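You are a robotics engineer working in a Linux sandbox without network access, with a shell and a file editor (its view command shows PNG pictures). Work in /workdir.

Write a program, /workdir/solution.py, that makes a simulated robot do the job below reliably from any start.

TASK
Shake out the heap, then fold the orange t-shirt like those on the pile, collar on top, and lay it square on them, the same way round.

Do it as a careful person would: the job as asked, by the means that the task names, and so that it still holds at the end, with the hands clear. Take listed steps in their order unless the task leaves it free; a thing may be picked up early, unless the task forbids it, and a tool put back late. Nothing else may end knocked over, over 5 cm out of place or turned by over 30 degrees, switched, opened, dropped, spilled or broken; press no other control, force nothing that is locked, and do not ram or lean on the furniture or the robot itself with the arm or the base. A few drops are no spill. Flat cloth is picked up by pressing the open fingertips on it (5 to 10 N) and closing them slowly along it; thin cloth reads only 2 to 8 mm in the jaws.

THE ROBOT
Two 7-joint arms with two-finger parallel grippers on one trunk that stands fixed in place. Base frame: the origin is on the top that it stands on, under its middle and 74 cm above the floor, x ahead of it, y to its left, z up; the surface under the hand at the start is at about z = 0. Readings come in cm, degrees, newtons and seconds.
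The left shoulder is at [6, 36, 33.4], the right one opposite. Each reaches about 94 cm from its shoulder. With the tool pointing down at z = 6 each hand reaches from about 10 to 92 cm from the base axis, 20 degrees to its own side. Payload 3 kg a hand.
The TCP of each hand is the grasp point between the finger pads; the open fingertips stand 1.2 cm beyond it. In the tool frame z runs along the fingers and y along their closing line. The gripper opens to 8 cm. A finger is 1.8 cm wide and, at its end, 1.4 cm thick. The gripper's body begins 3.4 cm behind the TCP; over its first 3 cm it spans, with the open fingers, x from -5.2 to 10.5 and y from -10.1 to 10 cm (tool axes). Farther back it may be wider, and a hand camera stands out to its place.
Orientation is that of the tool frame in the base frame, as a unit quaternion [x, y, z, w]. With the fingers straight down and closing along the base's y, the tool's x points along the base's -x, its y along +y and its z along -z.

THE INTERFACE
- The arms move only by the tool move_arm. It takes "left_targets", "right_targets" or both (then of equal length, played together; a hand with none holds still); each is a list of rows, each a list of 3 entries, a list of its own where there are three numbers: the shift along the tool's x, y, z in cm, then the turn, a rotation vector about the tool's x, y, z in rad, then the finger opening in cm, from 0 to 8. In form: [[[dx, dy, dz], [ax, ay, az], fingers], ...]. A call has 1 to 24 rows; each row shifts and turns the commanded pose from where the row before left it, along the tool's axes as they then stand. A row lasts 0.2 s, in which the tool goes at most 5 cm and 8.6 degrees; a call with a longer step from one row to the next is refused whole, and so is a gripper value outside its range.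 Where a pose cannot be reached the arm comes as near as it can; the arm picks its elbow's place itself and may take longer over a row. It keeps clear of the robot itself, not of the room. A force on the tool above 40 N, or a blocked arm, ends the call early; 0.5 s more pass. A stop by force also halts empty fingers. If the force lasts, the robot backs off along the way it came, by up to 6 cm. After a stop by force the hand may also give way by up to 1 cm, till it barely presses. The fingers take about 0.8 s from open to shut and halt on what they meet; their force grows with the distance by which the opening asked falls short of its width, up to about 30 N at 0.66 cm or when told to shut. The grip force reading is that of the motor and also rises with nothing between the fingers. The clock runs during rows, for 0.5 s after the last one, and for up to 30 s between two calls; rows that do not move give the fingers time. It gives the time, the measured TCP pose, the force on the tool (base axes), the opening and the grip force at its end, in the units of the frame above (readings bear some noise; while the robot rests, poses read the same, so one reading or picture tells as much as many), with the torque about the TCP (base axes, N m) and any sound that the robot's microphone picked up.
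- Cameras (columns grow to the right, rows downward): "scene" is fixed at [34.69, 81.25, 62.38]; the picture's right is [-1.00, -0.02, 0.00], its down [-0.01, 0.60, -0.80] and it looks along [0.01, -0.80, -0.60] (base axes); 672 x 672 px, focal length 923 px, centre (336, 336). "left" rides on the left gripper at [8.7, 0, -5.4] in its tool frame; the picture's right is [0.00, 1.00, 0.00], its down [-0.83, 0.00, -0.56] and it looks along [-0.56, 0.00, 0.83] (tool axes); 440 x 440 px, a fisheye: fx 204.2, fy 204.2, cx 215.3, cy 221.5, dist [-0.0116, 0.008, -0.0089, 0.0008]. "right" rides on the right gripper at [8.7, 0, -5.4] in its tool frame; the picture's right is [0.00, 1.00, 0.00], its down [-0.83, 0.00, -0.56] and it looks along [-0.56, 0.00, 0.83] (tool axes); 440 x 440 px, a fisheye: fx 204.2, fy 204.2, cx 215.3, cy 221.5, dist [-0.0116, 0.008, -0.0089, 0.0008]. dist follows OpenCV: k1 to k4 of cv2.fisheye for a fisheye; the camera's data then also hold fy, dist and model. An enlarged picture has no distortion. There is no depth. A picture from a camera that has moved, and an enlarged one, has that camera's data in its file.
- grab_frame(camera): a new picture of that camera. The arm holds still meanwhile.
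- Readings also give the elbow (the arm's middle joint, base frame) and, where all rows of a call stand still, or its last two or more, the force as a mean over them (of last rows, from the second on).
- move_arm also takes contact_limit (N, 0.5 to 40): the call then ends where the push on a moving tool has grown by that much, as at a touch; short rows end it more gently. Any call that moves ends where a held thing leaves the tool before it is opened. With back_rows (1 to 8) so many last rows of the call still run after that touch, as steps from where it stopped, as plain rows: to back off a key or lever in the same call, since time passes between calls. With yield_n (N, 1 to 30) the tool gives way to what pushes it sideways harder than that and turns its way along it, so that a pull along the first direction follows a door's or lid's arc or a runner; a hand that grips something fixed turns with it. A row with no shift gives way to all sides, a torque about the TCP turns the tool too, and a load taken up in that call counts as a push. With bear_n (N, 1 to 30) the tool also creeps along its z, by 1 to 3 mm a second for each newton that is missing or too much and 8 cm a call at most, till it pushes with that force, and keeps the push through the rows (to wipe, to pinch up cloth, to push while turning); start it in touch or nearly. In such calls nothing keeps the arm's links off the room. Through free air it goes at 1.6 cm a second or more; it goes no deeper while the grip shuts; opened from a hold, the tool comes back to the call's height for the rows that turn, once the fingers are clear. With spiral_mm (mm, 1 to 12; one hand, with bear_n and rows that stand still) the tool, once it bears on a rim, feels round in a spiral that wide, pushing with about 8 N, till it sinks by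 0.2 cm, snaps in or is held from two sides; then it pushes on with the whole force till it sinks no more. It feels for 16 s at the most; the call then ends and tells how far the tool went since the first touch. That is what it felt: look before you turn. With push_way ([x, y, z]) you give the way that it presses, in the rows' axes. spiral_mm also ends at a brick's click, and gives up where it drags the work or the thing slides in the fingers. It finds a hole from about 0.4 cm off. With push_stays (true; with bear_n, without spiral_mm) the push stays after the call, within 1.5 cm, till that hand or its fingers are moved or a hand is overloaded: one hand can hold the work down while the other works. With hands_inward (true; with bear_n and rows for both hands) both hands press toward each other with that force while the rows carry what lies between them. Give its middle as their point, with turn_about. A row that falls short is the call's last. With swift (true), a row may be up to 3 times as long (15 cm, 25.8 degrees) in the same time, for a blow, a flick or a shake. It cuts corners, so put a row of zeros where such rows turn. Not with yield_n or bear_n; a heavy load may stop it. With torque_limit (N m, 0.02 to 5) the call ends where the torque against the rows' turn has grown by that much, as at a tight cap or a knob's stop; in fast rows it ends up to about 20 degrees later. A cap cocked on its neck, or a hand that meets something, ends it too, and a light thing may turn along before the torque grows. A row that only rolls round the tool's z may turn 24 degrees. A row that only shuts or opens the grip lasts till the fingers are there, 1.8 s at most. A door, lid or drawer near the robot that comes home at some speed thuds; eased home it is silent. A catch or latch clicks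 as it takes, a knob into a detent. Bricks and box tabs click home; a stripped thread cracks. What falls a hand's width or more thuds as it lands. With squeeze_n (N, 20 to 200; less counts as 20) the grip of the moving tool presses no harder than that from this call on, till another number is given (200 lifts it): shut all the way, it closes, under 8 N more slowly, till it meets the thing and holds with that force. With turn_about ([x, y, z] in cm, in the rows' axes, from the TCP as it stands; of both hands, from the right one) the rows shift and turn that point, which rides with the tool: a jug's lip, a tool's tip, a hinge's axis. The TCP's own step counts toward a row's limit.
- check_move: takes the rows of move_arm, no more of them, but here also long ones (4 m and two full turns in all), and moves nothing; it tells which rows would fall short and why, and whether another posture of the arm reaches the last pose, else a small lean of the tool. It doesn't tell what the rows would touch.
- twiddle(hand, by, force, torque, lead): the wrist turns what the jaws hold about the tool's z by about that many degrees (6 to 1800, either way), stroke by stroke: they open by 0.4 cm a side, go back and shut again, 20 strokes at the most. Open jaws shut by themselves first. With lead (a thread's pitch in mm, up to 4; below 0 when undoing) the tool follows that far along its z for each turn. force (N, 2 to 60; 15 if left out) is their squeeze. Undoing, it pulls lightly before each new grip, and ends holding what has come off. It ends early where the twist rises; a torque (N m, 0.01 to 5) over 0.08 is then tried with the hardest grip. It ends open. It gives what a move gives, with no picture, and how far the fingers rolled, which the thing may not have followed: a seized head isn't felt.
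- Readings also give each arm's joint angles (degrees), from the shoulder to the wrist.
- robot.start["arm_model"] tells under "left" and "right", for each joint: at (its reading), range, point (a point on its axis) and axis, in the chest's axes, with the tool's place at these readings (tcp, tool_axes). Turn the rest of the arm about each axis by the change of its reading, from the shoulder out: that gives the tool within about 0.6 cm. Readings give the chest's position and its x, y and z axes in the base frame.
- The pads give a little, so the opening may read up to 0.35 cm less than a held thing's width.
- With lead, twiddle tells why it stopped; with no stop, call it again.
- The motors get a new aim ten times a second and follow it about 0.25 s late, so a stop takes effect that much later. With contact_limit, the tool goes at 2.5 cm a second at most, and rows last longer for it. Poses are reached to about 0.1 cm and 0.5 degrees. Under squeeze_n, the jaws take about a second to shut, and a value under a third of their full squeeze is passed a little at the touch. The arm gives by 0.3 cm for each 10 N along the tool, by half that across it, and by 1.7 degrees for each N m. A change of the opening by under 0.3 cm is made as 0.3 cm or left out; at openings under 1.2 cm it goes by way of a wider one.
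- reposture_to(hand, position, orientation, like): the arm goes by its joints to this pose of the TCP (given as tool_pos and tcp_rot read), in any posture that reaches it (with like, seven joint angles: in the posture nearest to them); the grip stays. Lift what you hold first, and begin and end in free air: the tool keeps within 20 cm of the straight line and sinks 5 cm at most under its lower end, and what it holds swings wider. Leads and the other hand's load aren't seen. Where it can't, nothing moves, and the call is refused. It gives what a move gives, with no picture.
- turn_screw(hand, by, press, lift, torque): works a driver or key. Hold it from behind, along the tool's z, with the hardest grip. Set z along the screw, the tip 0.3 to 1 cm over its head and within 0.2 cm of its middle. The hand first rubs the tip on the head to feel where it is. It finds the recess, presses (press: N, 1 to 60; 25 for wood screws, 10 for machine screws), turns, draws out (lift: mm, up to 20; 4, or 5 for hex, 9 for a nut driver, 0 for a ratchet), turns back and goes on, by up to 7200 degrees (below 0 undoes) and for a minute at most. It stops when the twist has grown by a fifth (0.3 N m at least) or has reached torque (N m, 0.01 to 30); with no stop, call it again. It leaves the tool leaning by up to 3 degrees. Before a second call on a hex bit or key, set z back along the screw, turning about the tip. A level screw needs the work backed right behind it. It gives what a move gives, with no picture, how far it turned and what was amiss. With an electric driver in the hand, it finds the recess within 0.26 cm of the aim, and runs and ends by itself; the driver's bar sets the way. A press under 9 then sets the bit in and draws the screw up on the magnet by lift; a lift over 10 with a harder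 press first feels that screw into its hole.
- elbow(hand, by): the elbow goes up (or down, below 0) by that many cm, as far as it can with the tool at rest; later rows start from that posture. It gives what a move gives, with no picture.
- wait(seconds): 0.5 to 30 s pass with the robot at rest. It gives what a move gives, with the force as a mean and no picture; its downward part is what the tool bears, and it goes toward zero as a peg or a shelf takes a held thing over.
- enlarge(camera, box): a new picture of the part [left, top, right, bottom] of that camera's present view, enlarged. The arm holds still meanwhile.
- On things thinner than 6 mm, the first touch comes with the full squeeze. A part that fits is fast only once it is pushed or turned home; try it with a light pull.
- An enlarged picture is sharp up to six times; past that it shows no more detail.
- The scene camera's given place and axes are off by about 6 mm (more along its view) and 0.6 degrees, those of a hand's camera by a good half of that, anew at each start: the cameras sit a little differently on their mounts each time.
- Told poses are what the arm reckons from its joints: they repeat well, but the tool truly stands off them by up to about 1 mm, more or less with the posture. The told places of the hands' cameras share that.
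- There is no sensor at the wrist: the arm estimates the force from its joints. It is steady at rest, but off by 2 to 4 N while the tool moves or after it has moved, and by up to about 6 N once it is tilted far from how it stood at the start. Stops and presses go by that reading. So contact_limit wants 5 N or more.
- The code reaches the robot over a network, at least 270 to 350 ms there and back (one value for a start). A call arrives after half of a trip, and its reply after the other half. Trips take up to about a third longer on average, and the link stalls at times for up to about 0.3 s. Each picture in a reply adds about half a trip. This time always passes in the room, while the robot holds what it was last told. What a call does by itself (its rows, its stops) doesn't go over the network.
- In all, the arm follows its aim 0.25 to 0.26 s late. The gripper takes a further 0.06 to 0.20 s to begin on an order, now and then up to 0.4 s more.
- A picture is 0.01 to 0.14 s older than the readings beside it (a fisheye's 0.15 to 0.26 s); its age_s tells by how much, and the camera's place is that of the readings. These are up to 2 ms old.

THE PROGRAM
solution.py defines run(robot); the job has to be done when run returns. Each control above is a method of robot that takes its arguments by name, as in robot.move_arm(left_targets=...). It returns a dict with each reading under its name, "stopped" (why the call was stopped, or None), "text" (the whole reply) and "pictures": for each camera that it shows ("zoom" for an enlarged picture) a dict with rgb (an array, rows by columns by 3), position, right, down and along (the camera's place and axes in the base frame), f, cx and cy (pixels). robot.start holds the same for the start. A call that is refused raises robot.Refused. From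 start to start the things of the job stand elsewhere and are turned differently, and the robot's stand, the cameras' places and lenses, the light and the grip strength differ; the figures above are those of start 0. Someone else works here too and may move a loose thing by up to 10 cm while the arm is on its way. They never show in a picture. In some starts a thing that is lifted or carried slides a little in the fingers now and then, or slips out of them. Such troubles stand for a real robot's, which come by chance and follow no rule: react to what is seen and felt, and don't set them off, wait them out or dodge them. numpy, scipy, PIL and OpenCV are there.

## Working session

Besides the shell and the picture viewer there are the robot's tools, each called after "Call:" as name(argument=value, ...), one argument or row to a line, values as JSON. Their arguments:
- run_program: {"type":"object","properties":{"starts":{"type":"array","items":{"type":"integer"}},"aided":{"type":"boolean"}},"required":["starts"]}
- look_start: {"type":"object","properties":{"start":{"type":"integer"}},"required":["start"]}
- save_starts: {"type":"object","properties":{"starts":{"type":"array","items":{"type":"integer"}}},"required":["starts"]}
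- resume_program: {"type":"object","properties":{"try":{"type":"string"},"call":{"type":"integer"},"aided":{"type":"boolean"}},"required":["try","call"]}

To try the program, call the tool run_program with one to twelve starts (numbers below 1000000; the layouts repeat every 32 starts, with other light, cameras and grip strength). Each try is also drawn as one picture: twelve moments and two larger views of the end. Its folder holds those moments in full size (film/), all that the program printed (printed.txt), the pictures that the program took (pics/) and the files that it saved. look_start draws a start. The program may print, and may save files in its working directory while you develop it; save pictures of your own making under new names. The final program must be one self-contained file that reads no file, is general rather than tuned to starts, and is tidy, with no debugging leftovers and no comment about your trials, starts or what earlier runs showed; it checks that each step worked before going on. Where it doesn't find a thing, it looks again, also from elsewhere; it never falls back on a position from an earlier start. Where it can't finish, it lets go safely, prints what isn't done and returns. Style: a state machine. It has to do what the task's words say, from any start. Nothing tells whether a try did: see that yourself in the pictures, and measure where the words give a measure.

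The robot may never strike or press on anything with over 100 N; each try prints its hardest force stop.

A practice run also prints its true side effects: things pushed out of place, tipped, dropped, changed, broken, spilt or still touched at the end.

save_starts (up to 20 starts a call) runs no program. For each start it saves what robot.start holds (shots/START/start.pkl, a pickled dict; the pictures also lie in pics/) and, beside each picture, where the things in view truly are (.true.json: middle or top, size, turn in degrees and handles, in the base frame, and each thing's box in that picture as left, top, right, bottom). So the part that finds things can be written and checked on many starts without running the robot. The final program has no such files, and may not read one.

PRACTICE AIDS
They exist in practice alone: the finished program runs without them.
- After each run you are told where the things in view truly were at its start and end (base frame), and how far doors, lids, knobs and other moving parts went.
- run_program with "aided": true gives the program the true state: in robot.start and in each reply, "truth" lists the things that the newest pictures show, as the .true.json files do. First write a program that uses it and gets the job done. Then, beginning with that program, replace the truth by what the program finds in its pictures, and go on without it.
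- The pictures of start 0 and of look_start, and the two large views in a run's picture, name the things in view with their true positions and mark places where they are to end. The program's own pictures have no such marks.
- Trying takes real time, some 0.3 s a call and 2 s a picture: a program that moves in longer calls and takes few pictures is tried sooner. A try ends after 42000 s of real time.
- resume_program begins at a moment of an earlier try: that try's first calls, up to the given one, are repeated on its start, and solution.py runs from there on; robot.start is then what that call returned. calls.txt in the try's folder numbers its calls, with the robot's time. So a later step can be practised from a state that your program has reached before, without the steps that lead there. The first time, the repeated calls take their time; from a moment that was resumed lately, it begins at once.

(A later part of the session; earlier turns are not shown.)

View /workdir/viz/m0.png

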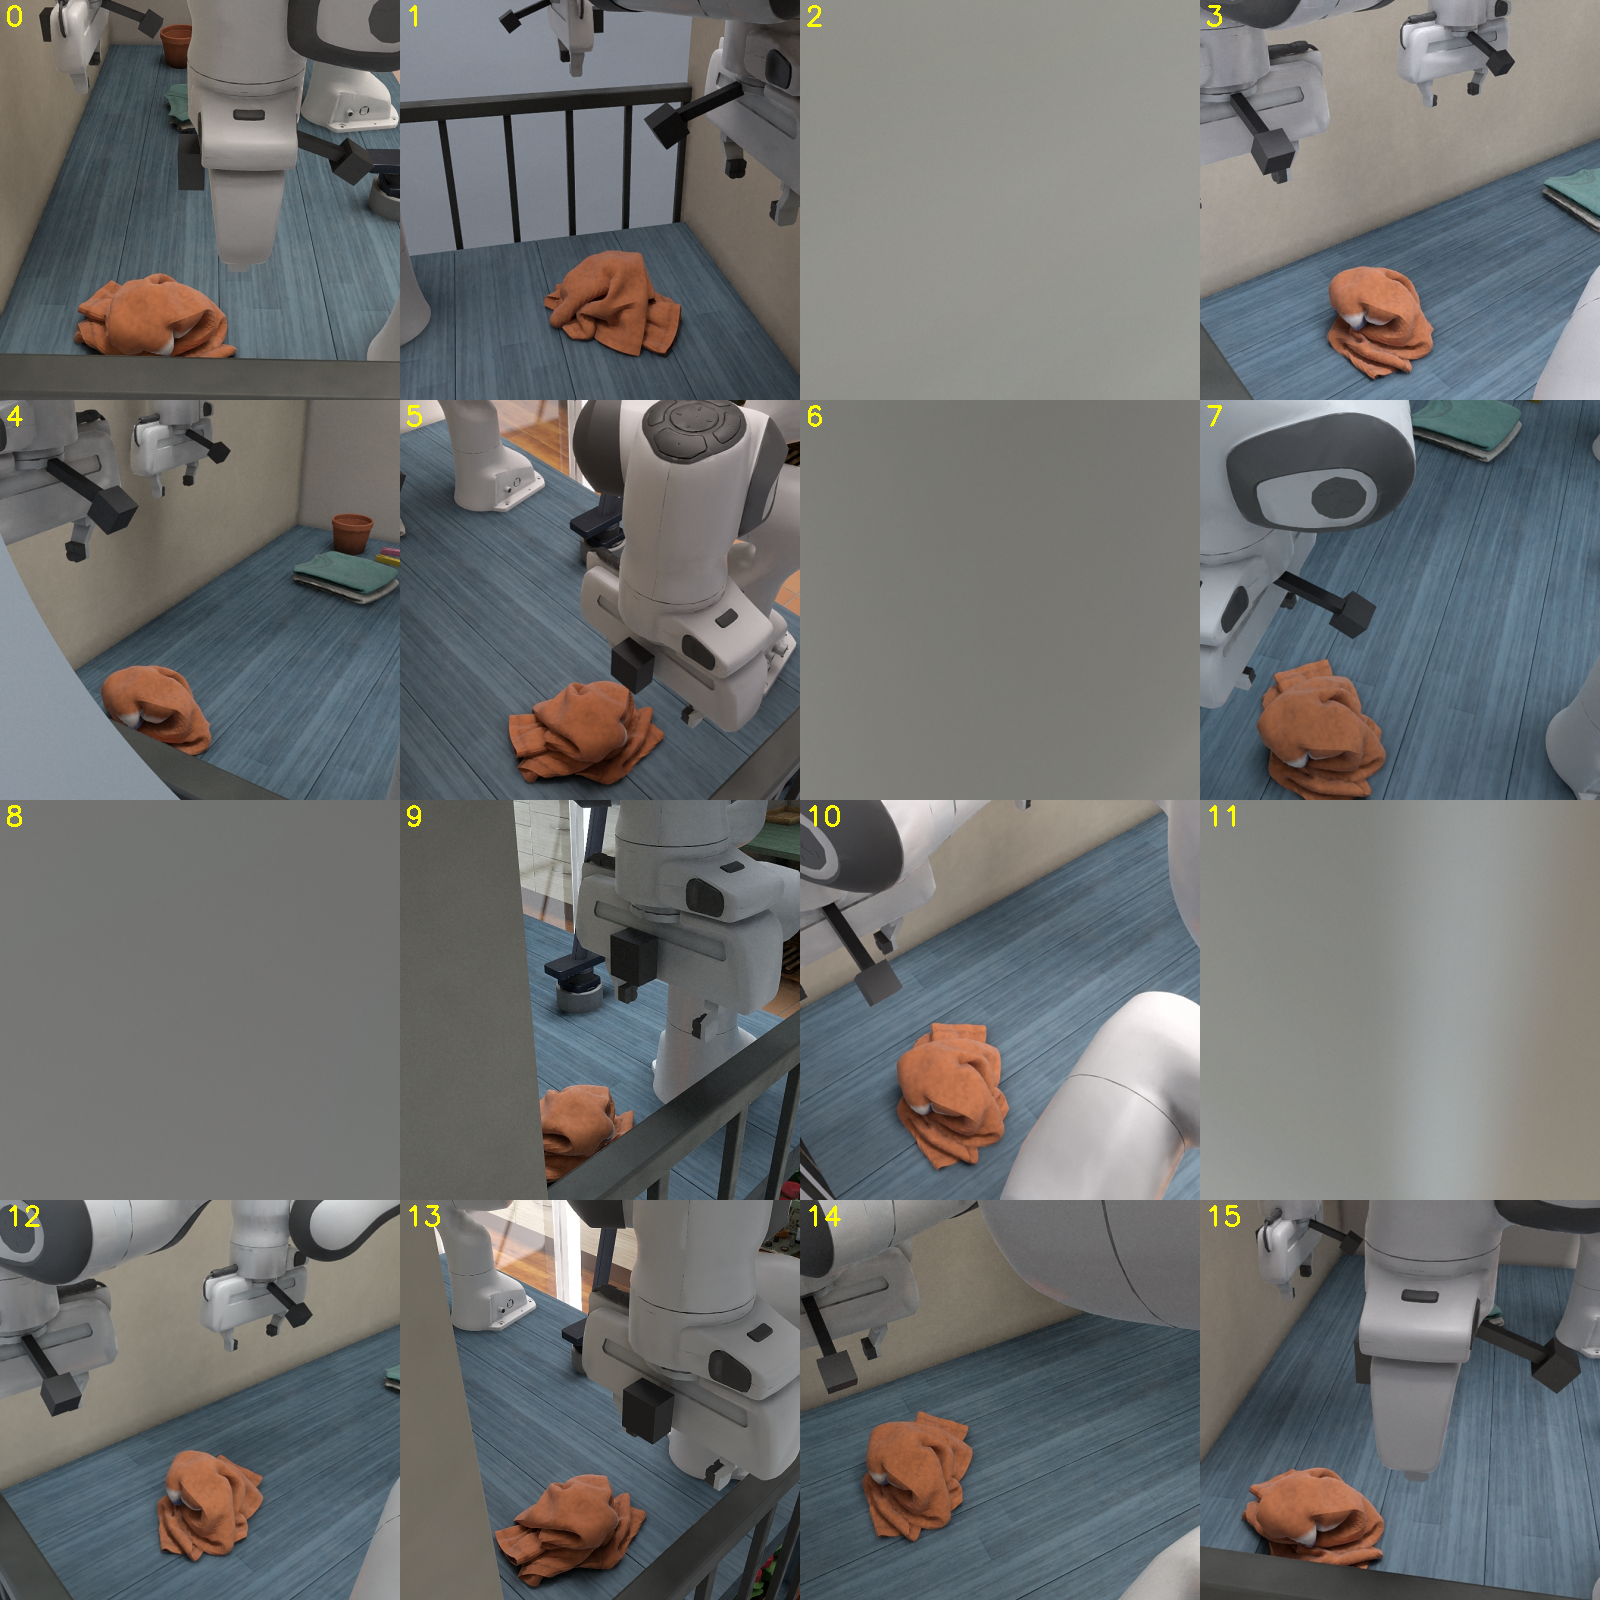

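View /workdir/viz/m1.png

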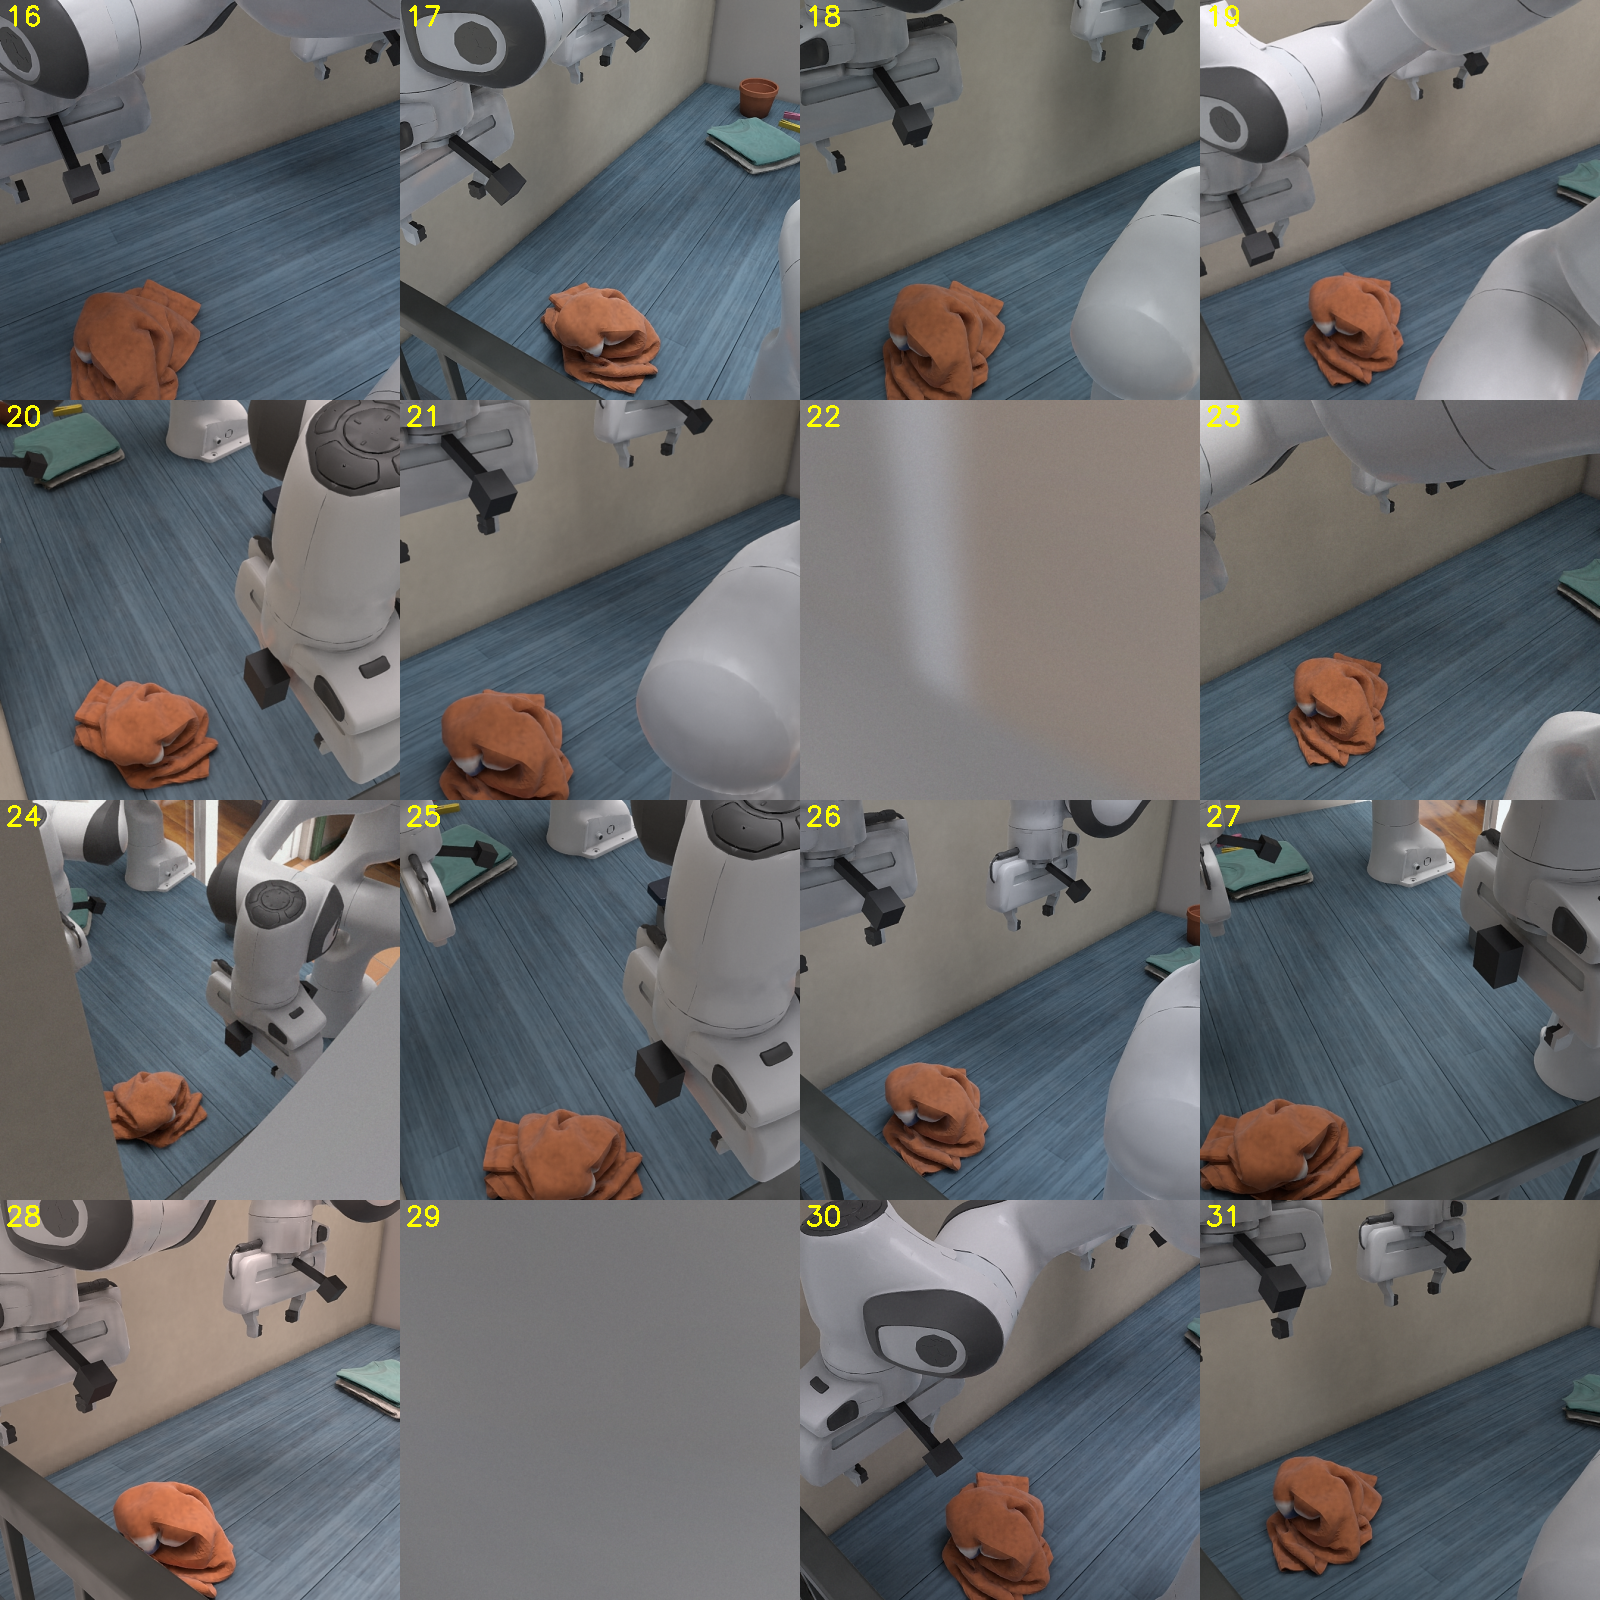

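```bash
cd /workdir; cat shots/30/pics/000_right.true.json; echo; cat shots/16/pics/000_right.true.json; echo; cat shots/31/pics/*.true.json | head -c 3000; echo
cat > tools/geo.py <<'E'
import numpy as np, cv2
def project(cam,P):
    P=np.asarray(P,float)-np.asarray(cam['position'])
    x=P@np.asarray(cam['right']);y=P@np.asarray(cam['down']);z=P@np.asarray(cam['along'])
    if cam.get('model')=='fisheye':
        r=np.hypot(x,y)+1e-9;th=np.arctan2(r,z);k=cam['dist'];t2=th*th
        d=th*(1+t2*(k[0]+t2*(k[1]+t2*(k[2]+t2*k[3]))))
        u=cam['cx']+cam['f']*d*x/r;v=cam['cy']+cam['fy']*d*y/r
        bad=th>1.12
    else:
        u=cam['cx']+cam['f']*x/z;v=cam['cy']+cam['f']*y/z;bad=z<=0
    return np.where(bad,-1000,u),np.where(bad,-1000,v)
def top(cam,z=0,x0=-10,x1=90,y0=-80,y1=80,s=5):
    xs=x1-np.arange(int((x1-x0)*s))/s; ys=y1-np.arange(int((y1-y0)*s))/s
    X,Y=np.meshgrid(xs,ys,indexing='ij')
    u,v=project(cam,np.stack([X,Y,np.full_like(X,z)],-1))
    return cv2.remap(cam['rgb'],u.astype('f4'),v.astype('f4'),cv2.INTER_LINEAR)
def grid(im,x0=-10,x1=90,y0=-80,y1=80,s=5,step=10):
    im=im.copy()
    for x in range(int(np.ceil(x0/step))*step,int(x1)+1,step):
        r=int((x1-x)*s);cv2.line(im,(0,r),(12,r),(255,255,0),1);cv2.putText(im,str(x),(14,r+4),0,0.4,(255,255,0),1)
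        for y in range(int(np.ceil(y0/step))*step,int(y1)+1,step):
            cv2.drawMarker(im,(int((y1-y)*s),r),(255,255,0),cv2.MARKER_CROSS,5)
    for y in range(int(np.ceil(y0/step))*step,int(y1)+1,step):
        c=int((y1-y)*s);cv2.putText(im,str(y),(c-8,12),0,0.4,(255,255,0),1)
    return im
E
python3 - <<'E'
import sys;sys.path.insert(0,'tools')
from geo import *
import pickle
ims=[]
for s in (0,6,16,29):
    d=pickle.load(open(f'shots/{s}/start.pkl','rb'))
    ims.append(np.hstack([grid(top(d['pictures'][c])) for c in ('left','right')]))
cv2.imwrite('viz/a.png',np.vstack(ims)[...,::-1])
E
```

```text
{"time_s": 0.0, "things": [{"name": "orange t-shirt", "centre": [35.7, 43.6, 3.2], "corners": [[39.8, 31.7, 1.2], [46.5, 41.0, 0.6], [28.6, 53.3, 0.7], [25.3, 44.0, 1.1]], "top_z": 10.6, "own_corners": [[27.0, 42.3, 0.2], [34.5, 43.9, 0.1], [39.8, 33.4, 0.1], [30.2, 51.2, 0.1]], "lies_open": 0.2, "neck": [44.4, 40.3, 0.2], "box": [325, 35, 440, 177]}, {"name": "folded teal t-shirt", "centre": [30.2, -25.6, 3.1], "size": [18.9, 22.9, 2.1], "yaw": -113.0, "tilt": 0, "foot_top_z": [2.1, 4.2], "box": [-7, 8, 119, 163]}]}
{"time_s": 0.0, "things": [{"name": "orange t-shirt", "centre": [40.4, 46.8, 3.2], "corners": [[42.8, 34.5, 1.2], [50.7, 42.7, 0.6], [34.7, 57.4, 0.7], [30.1, 48.7, 1.1]], "top_z": 10.6, "own_corners": [[31.6, 46.8, 0.2], [39.2, 47.3, 0.1], [43.0, 36.2, 0.1], [36.0, 55.1, 0.1]], "lies_open": 0.21, "neck": [48.5, 42.4, 0.2], "box": [360, 53, 438, 169]}, {"name": "folded teal t-shirt", "centre": [49.1, -26.2, 3.1], "size": [18.9, 22.9, 2.1], "yaw": -105.0, "tilt": 0, "foot_top_z": [2.1, 4.2], "box": [-3, 45, 119, 206]}, {"name": "folded white t-shirt", "centre": [48.9, -25.8, 1.0], "size": [18.9, 22.9, 2.1], "yaw": -108.0, "tilt": 0, "foot_top_z": [-0.2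, 2.2], "box": [6, 44, 124, 198]}]}
{"time_s": 0.0, "things": [{"name": "orange t-shirt", "centre": [54.7, 30.2, 3.2], "corners": [[56.8, 17.8, 1.2], [64.9, 25.8, 0.6], [49.4, 41.0, 0.7], [44.5, 32.4, 1.1]], "top_z": 10.6, "own_corners": [[46.0, 30.5, 0.2], [53.6, 30.7, 0.1], [57.0, 19.5, 0.1], [50.6, 38.6, 0.1]], "lies_open": 0.21, "neck": [62.7, 25.5, 0.2], "box": [107, 144, 197, 233]}]}{"time_s": 0.0, "things": [{"name": "orange t-shirt", "centre": [54.7, 30.2, 3.2], "corners": [[56.8, 17.8, 1.2], [64.9, 25.8, 0.6], [49.4, 41.0, 0.7], [44.5, 32.4, 1.1]], "top_z": 10.6, "own_corners": [[46.0, 30.5, 0.2], [53.6, 30.7, 0.1], [57.0, 19.5, 0.1], [50.6, 38.6, 0.1]], "lies_open": 0.21, "neck": [62.7, 25.5, 0.2], "box": [269, 61, 399, 189]}]}{"time_s": 0.0, "things": [{"name": "orange t-shirt", "centre": [54.7, 30.2, 3.2], "corners": [[56.8, 17.8, 1.2], [64.9, 25.8, 0.6], [49.4, 41.0, 0.7], [44.5, 32.4, 1.1]], "top_z": 10.6, "own_corners": [[46.0, 30.5, 0.2], [53.6, 30.7, 0.1], [57.0, 19.5, 0.1], [50.6, 38.6, 0.1]], "lies_open": 0.21, "neck": [62.7, 25.5, 0.2], "box": [112, 431, 305, 630]}]}
```

View /workdir/viz/a.png

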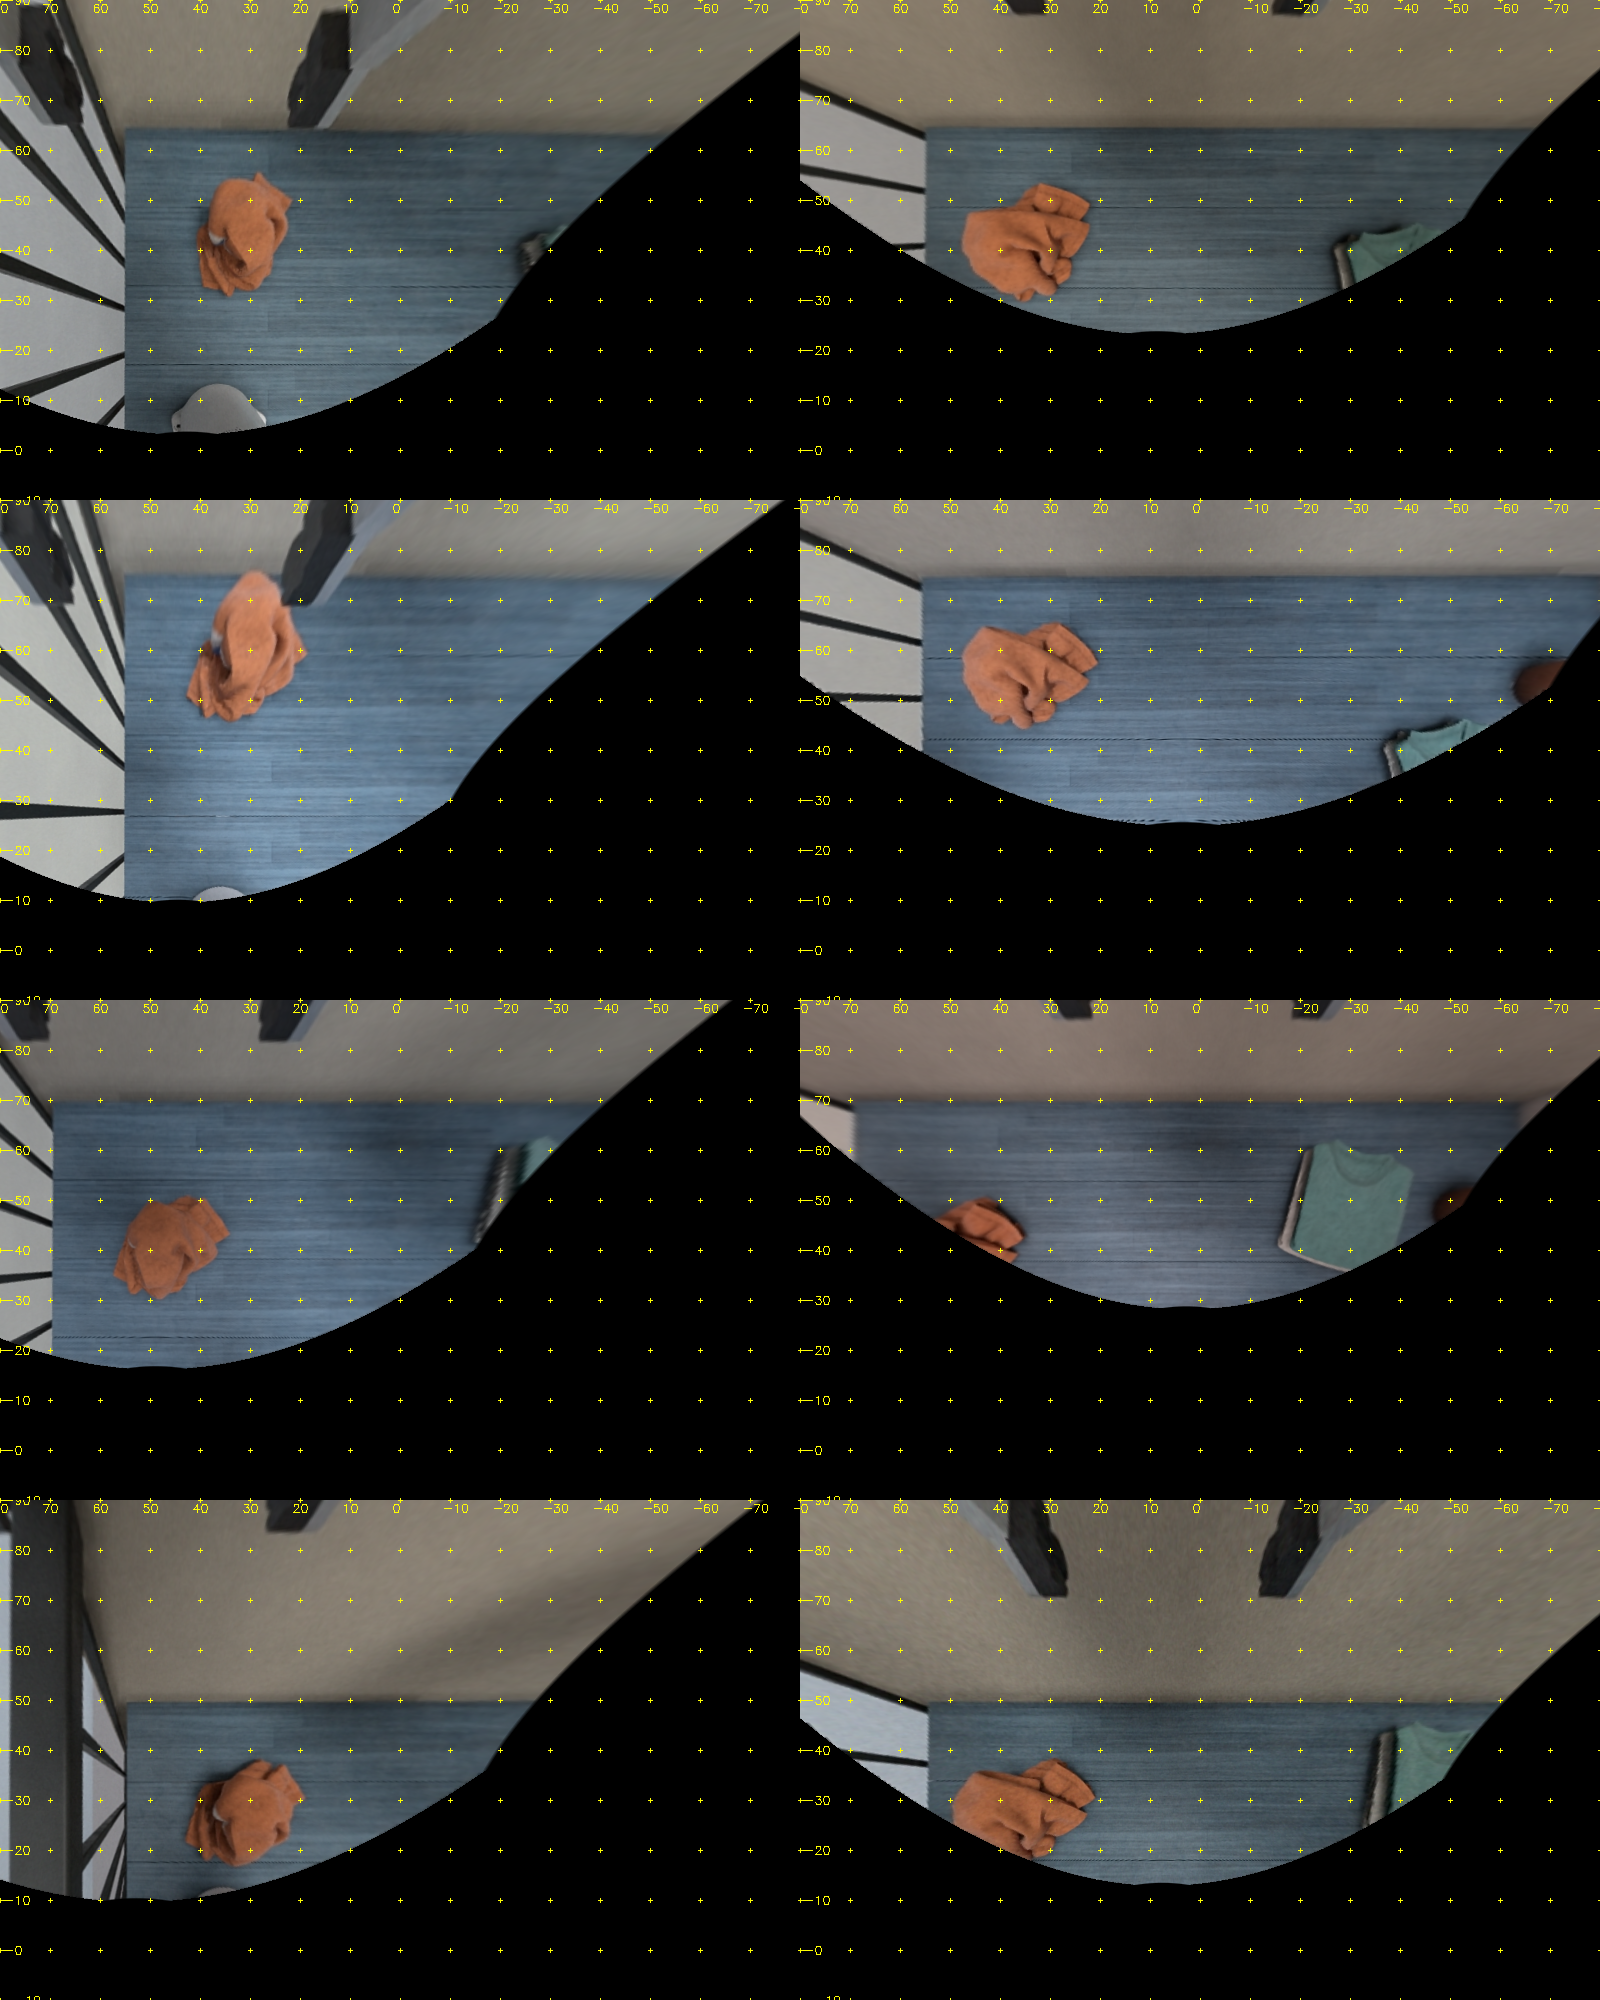

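```bash
cd /workdir; cat > solution.py <<'E'
import numpy as np, os, time, pickle, sys
from scipy.spatial.transform import Rotation as Rot

DOWN = np.array([[-1.,0,0],[0,1,0],[0,0,-1]])
def ori(yaw=0., pitch=0.):
    return Rot.from_euler('z',yaw,degrees=True).as_matrix() @ Rot.from_euler('y',pitch,degrees=True).as_matrix() @ DOWN

class Bot:
    def __init__(s, robot):
        s.r=robot; s.last=robot.start
    def pose(s,h):
        return np.array(s.last[h+'_tool_pos']), Rot.from_quat(s.last[h+'_tcp_rot']).as_matrix()
    def go(s, **tg):
        n=1
        for h,(p,R,g) in tg.items():
            p0,R0=s.pose(h)
            n=max(n,np.linalg.norm(np.array(p)-p0)/4.5, np.degrees(Rot.from_matrix(R0.T@R).magnitude())/8)
        n=int(np.ceil(n)); kw={}
        for h,(p,R,g) in tg.items():
            p0,R0=s.pose(h); rv=Rot.from_matrix(R0.T@R).as_rotvec()/n; rows=[]
            for i in range(n):
                rows.append([(R0.T@(np.array(p)-p0)/n).tolist(), rv.tolist(), g])
                R0=R0@Rot.from_rotvec(rv).as_matrix()
            kw[h+'_targets']=rows
        t=time.time()
        s.last=s.r.move_arm(**kw)
        print('real',time.time()-t, list(s.last['pictures'])); print(s.last['text'])

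def run(robot):
    print(os.getcwd(), os.listdir('.'), os.path.exists('/workdir/tools'), sys.version, os.cpu_count())
    print([a for a in dir(robot) if not a.startswith('_')])
    b=Bot(robot); out=[]
    def snap():
        for c in ('left','right'):
            t=time.time(); r=robot.grab_frame(camera=c); print('grab',time.time()-t); out.append(r['pictures'][c]); print(r['text'][:300], r.get('truth'))
    b.go(left=([35,25,45],ori(0,20),8), right=([35,-25,45],ori(0,20),8)); snap()
    b.go(left=([35,15,50],ori(0,30),8), right=([35,-40,35],ori(0,30),8)); snap()
    r=robot.enlarge(camera='right',box=[120,120,320,320]); print(r['text']); print({k:(v if k!='rgb' else v.shape) for k,v in r['pictures']['zoom'].items()}); out.append(r['pictures']['zoom'])
    r=robot.enlarge(camera='left',box=[20,20,420,420]); print(r['text']); print({k:(v if k!='rgb' else v.shape) for k,v in r['pictures']['zoom'].items()}); out.append(r['pictures']['zoom'])
    r=robot.check_move(left_targets=[[[0,0,-40],[0,0,0],8]]); print(r)
    pickle.dump(out,open('survey.pkl','wb'))
E
```

```text
(no output)
```

Call:
run_program(
  starts=[0],
  aided=true,
)

```text
start 0: the program ran to its end; ended at 8 s after 9 calls; force stops 0; side effects: none; picture: runs/004_start0/film.png
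truly, at the start (base frame, cm): orange t-shirt middle [42.1, 31.9, 3.2], its own corners (two of the hem, then the upper outer ends) [[34.2, 28.2, 0.2], [40.9, 31.9, 0.1], [49.0, 23.3, 0.1], [34.6, 37.5, 0.1]], the middle of its top edge [51.4, 31.3, 0.2], 21% lying open
truly, at the end (base frame, cm): orange t-shirt middle [42.1, 31.9, 3.2], its own corners (two of the hem, then the upper outer ends) [[34.2, 28.2, 0.2], [40.9, 31.9, 0.1], [49.0, 23.3, 0.1], [34.6, 37.5, 0.1]], the middle of its top edge [51.4, 31.3, 0.2], 21% lying open; folded teal t-shirt middle [34.3, -35.7, 3.1], turned -80.0 degrees; folded white t-shirt middle [34.2, -34.7, 1.0], turned -83.0 degrees; yellow peg middle [30.5, -60.5, 0.8], turned -10.0 degrees; flowerpot middle [43.0, -64.5, 4.5], turned 180.0 degrees; pink peg middle [31.0, -67.5, 0.8], turned 10.0 degrees
-80.0, 'tilt': 0, 'foot_top_z': [2.1, 4.2]}, {'name': 'folded white t-shirt', 'centre': [34.2, -34.7, 1.0], 'size': [18.9, 22.9, 2.1], 'yaw': -83.0, 'tilt': 0, 'foot_top_z': [-0.2, 2.2]}, {'name': 'yellow peg', 'centre': [30.5, -60.5, 0.8], 'size': [7.4, 1.6, 1.6], 'yaw': -10.0, 'tilt': 0, 'foot_top_z': [0.0, 1.6]}, {'name': 'flowerpot', 'centre': [43.0, -64.5, 4.5], 'size': [11.2, 10.9, 9.0], 'yaw': 180.0, 'tilt': 0, 'foot_top_z': [0.0, 9.0]}, {'name': 'pink peg', 'centre': [31.0, -67.5, 0.8], 'size': [7.4, 1.6, 1.6], 'yaw': 10.0, 'tilt': 0, 'foot_top_z': [0.0, 1.6]}]
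1.81 times; it has an f, cx and cy of its own
{'position': array([ 30.25, -39.88,  44.19]), 'right': array([-0.0035,  1.    , -0.0104]), 'down': array([0.9974, 0.0042, 0.0723]), 'along': array([ 0.0723, -0.0101, -0.9974]), 'f': 368.6, 'cx': 207.4, 'cy': 223.9, 'age_s': 0.208, 'rgb': (440, 440, 3)}
0.50 times; it has an f, cx and cy of its own
{'position': array([30.22, 15.14, 59.  ]), 'right': array([-0.0032,  1.    , -0.0027]), 'down': array([0.9972, 0.0033, 0.0752]), 'along': array([ 0.0752, -0.0025, -0.9972]), 'f': 102.6, 'cx': 219.8, 'cy': 219.8, 'age_s': 0.211, 'rgb': (440, 440, 3)}
{'stopped': None, 'text': 'left hand would fall short: row 1 (row 1: the arm is stretched; short by 20.1 cm and 0.0 degrees; no clear posture reaches the last pose from here)', 'left hand would fall short': 'row 1 (row 1: the arm is stretched; short by 20.1 cm and 0.0 degrees; no clear posture reaches the last pose from here)', 'truth': [{'name': 'orange t-shirt', 'centre': [42.1, 31.9, 3.2], 'corners': [[49.5, 21.8, 1.2], [53.2, 32.6, 0.6], [32.5, 39.1, 0.7], [32.0, 29.3, 1.1]], 'top_z': 10.6, 'own_corners': [[34.2, 28.2, 0.2], [40.9, 31.9, 0.1], [49.0, 23.3, 0.1], [34.6, 37.5, 0.1]], 'lies_open': 0.21, 'neck': [51.4, 31.3, 0.2]}, {'name': 'folded teal t-shirt', 'centre': [34.3, -35.7, 3.1], 'size': [18.9, 22.9, 2.1], 'yaw': -80.0, 'tilt': 0, 'foot_top_z': [2.1, 4.2]}, {'name': 'folded white t-shirt', 'centre': [34.2, -34.7, 1.0], 'size': [18.9, 22.9, 2.1], 'yaw': -83.0, 'tilt': 0, 'foot_top_z': [-0.2, 2.2]}, {'name': 'yellow peg', 'centre': [30.5, -60.5, 0.8], 'size': [7.4, 1.6, 1.6], 'yaw': -10.0, 'tilt': 0, 'foot_top_z': [0.0, 1.6]}, {'name': 'flowerpot', 'centre': [43.0, -64.5, 4.5], 'size': [11.2, 10.9, 9.0], 'yaw': 180.0, 'tilt': 0, 'foot_top_z': [0.0, 9.0]}, {'name': 'pink peg',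 'centre': [31.0, -67.5, 0.8], 'size': [7.4, 1.6, 1.6], 'yaw': 10.0, 'tilt': 0, 'foot_top_z': [0.0, 1.6]}], 'pictures': {}}
```

```bash
cd /workdir; ls -R runs/004_start0; cat runs/004_start0/calls.txt; cut -c1-400 runs/004_start0/printed.txt | head -90
```

```text
runs/004_start0:
calls.txt
film
film.png
pics
printed.txt
solution.py
survey.pkl

runs/004_start0/film:
00_0s.png
01_0s.png
02_0s.png
03_5s.png
04_5s.png
05_5s.png
06_5s.png
07_5s.png
08_5s.png
09_8s.png
10_8s.png
11_8s.png

runs/004_start0/pics:
000_left.json
000_left.png
000_right.json
000_right.png
000_scene.json
000_scene.png
002_left.json
002_left.png
003_right.json
003_right.png
006_left.json
006_left.png
007_right.json
007_right.png
008_zoom.json
008_zoom.png
009_zoom.json
009_zoom.png
1 2.7 s move_arm
2 3.1 s grab_frame
3 3.7 s grab_frame
4 5.5 s move_arm
5 5.8 s grab_frame
6 6.5 s grab_frame
7 7.0 s enlarge
8 7.5 s enlarge
9 8.1 s check_move
/workdir/runs/004_start0 ['.link', 'solution.py', 'printed.txt', 'pics'] True 3.13.15 (main, Aug  5 2026, 12:25:43) [GCC 15.3.0] 2
['Refused', 'start']
real 5.5805344581604 []
time_s: 2.7
left_tool_pos: [34.93, 24.88, 44.97]
left_tcp_rot: [-0.001, 0.985, 0.002, -0.172]
left_contact_force: [1.1, -1.0, -0.6]
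left_moment: [-0.02, 0.03, 0.11]
left_finger_gap: 7.99
left_gripper_force: 0.1
left_joint angles: [24.3, -32.4, -5.5, 130.3, 3.5, 100.6, 20.3]
left_elbow: [-2.82, 40.8, 64.5]
right_tool_pos: [34.98, -25.05, 44.97]
right_tcp_rot: [0.0, 0.985, 0.004, -0.173]
right_contact_force: [-1.7, -0.6, 0.2]
right_moment: [0.19, 0.02, -0.1]
right_finger_gap: 7.99
right_gripper_force: 0.1
right_joint angles: [-20.8, -37.5, 27.5, 129.5, 16.9, 104.8, 0.2]
right_elbow: [-5.2, -27.69, 62.91]
left joints allow a turn about the tool's z of: [300.0, -180.0]
right joints allow a turn about the tool's z of: [180.0, -300.0]
chest position: [-0.02, -0.0, 33.4]
chest axes: [[1.0, -0.0001, 0.0], [0.0001, 1.0, 0.0], [0.0, 0.0, 1.0]]
grab 1.7200798988342285
taken [{'name': 'orange t-shirt', 'centre': [42.1, 31.9, 3.2], 'corners': [[49.5, 21.8, 1.2], [53.2, 32.6, 0.6], [32.5, 39.1, 0.7], [32.0, 29.3, 1.1]], 'top_z': 10.6, 'own_corners': [[34.2, 28.2, 0.2], [40.9, 31.9, 0.1], [49.0, 23.3, 0.1], [34.6, 37.5, 0.1]], 'lies_open': 0.21, 'neck': [51.4, 31.3, 0.2]}, {'name': 'folded teal t-shirt', 'centre': [34.3, -35.7, 3.1], 'size': [18.9, 22.9, 2.1], 'yaw
grab 2.143095016479492
taken [{'name': 'orange t-shirt', 'centre': [42.1, 31.9, 3.2], 'corners': [[49.5, 21.8, 1.2], [53.2, 32.6, 0.6], [32.5, 39.1, 0.7], [32.0, 29.3, 1.1]], 'top_z': 10.6, 'own_corners': [[34.2, 28.2, 0.2], [40.9, 31.9, 0.1], [49.0, 23.3, 0.1], [34.6, 37.5, 0.1]], 'lies_open': 0.21, 'neck': [51.4, 31.3, 0.2]}, {'name': 'folded teal t-shirt', 'centre': [34.3, -35.7, 3.1], 'size': [18.9, 22.9, 2.1], 'yaw
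real 3.242440938949585 []
time_s: 5.5
left_tool_pos: [35.03, 15.05, 50.15]
left_tcp_rot: [-0.001, 0.966, 0.0, -0.257]
left_contact_force: [0.2, -0.8, -0.7]
left_moment: [-0.01, 0.0, 0.01]
left_finger_gap: 7.99
left_gripper_force: 0.1
left_joint angles: [27.8, -18.5, -0.7, 112.0, 14.1, 112.9, 29.7]
left_elbow: [4.11, 37.11, 65.99]
right_tool_pos: [35.02, -40.02, 35.15]
right_tcp_rot: [0.0, 0.965, -0.003, -0.26]
right_contact_force: [0.6, -1.0, 0.8]
right_moment: [0.13, -0.03, -0.09]
right_finger_gap: 7.99
right_gripper_force: 0.1
right_joint angles: [-27.7, -27.8, 19.6, 139.9, 2.4, 96.1, -13.0]
right_elbow: [0.29, -29.89, 65.02]
left joints allow a turn about the tool's z of: [250.0, -90.0]
right joints allow a turn about the tool's z of: [190.0, -210.0]
chest position: [-0.02, -0.0, 33.4]
chest axes: [[1.0, -0.0001, 0.0], [0.0001, 1.0, 0.0], [0.0, 0.0, 1.0]]
grab 2.180185079574585
taken [{'name': 'orange t-shirt', 'centre': [42.1, 31.9, 3.2], 'corners': [[49.5, 21.8, 1.2], [53.2, 32.6, 0.6], [32.5, 39.1, 0.7], [32.0, 29.3, 1.1]], 'top_z': 10.6, 'own_corners': [[34.2, 28.2, 0.2], [40.9, 31.9, 0.1], [49.0, 23.3, 0.1], [34.6, 37.5, 0.1]], 'lies_open': 0.21, 'neck': [51.4, 31.3, 0.2]}, {'name': 'folded teal t-shirt', 'centre': [34.3, -35.7, 3.1], 'size': [18.9, 22.9, 2.1], 'yaw
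grab 1.9197072982788086
taken [{'name': 'orange t-shirt', 'centre': [42.1, 31.9, 3.2], 'corners': [[49.5, 21.8, 1.2], [53.2, 32.6, 0.6], [32.5, 39.1, 0.7], [32.0, 29.3, 1.1]], 'top_z': 10.6, 'own_corners': [[34.2, 28.2, 0.2], [40.9, 31.9, 0.1], [49.0, 23.3, 0.1], [34.6, 37.5, 0.1]], 'lies_open': 0.21, 'neck': [51.4, 31.3, 0.2]}, {'name': 'folded teal t-shirt', 'centre': [34.3, -35.7, 3.1], 'size': [18.9, 22.9, 2.1], 'yaw
1.81 times; it has an f, cx and cy of its own
{'position': array([ 30.25, -39.88,  44.19]), 'right': array([-0.0035,  1.    , -0.0104]), 'down': array([0.9974, 0.0042, 0.0723]), 'along': array([ 0.0723, -0.0101, -0.9974]), 'f': 368.6, 'cx': 207.4, 'cy': 223.9, 'age_s': 0.208, 'rgb': (440, 440, 3)}
0.50 times; it has an f, cx and cy of its own
{'position': array([30.22, 15.14, 59.  ]), 'right': array([-0.0032,  1.    , -0.0027]), 'down': array([0.9972, 0.0033, 0.0752]), 'along': array([ 0.0752, -0.0025, -0.9972]), 'f': 102.6, 'cx': 219.8, 'cy': 219.8, 'age_s': 0.211, 'rgb': (440, 440, 3)}
{'stopped': None, 'text': 'left hand would fall short: row 1 (row 1: the arm is stretched; short by 20.1 cm and 0.0 degrees; no clear posture reaches the last pose from here)', 'left hand would fall short': 'row 1 (row 1: the arm is stretched; short by 20.1 cm and 0.0 degrees; no clear posture reaches the last pose from here)', 'truth': [{'name': 'orange t-shirt', 'centre': [42.1, 31.9, 3.2], 'cor
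```

View /workdir/runs/004_start0/film.png

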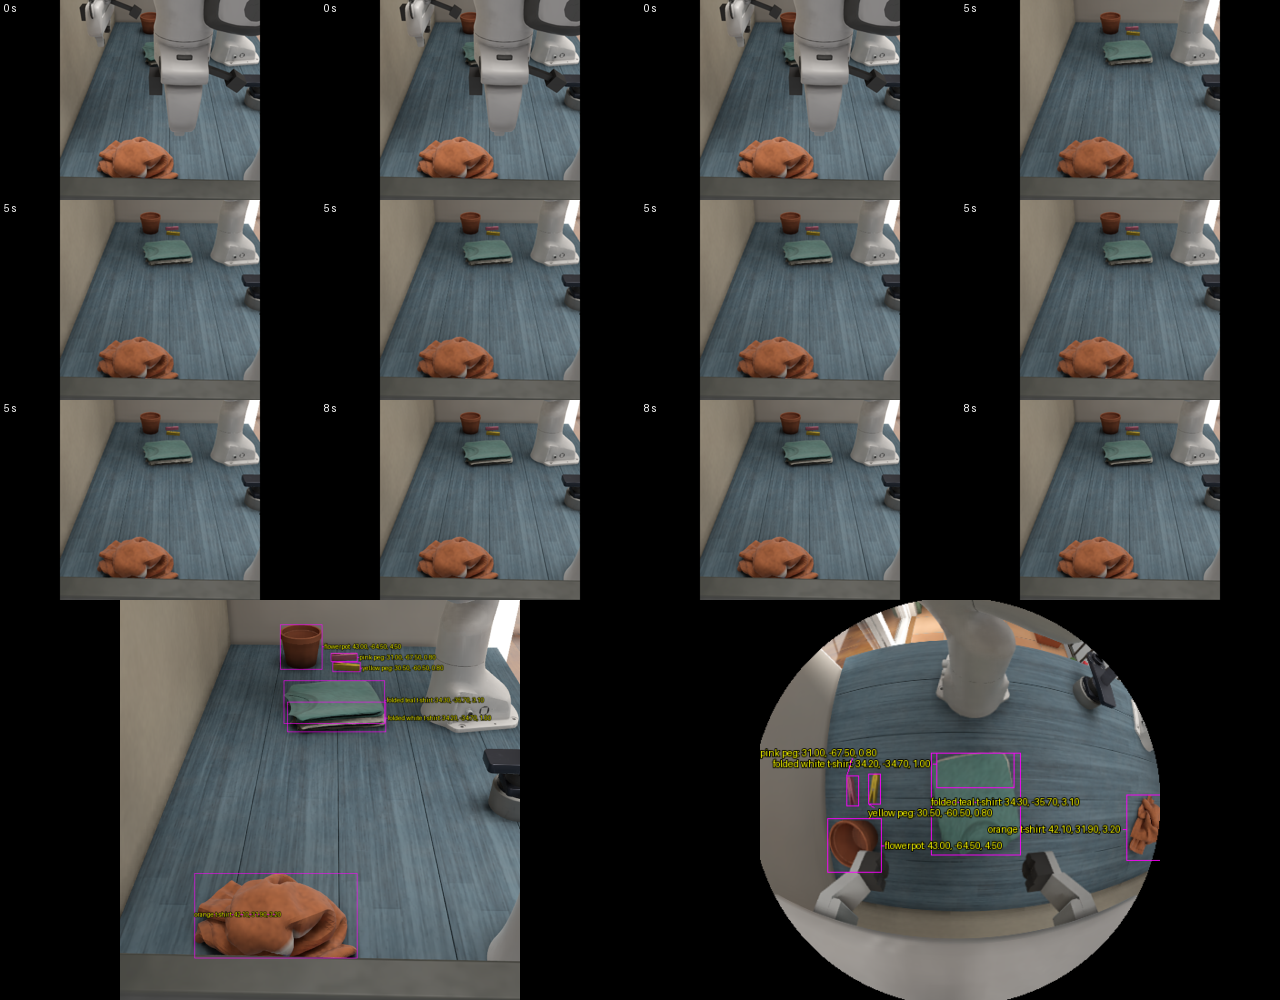

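```bash
cd /workdir; python3 - <<'E'
import sys;sys.path.insert(0,'tools')
from geo import *
import pickle
o=pickle.load(open('runs/004_start0/survey.pkl','rb'))
a=np.hstack([o[2]['rgb'],o[3]['rgb'],o[4]['rgb'],np.zeros((440,280,3),'u1')])
b=np.hstack([grid(top(o[2],x0=-30),x0=-30),grid(top(o[3],x0=-30),x0=-30)])
cv2.imwrite('viz/a.png',np.vstack([a,b])[...,::-1])
E
```

```text
(no output)
```

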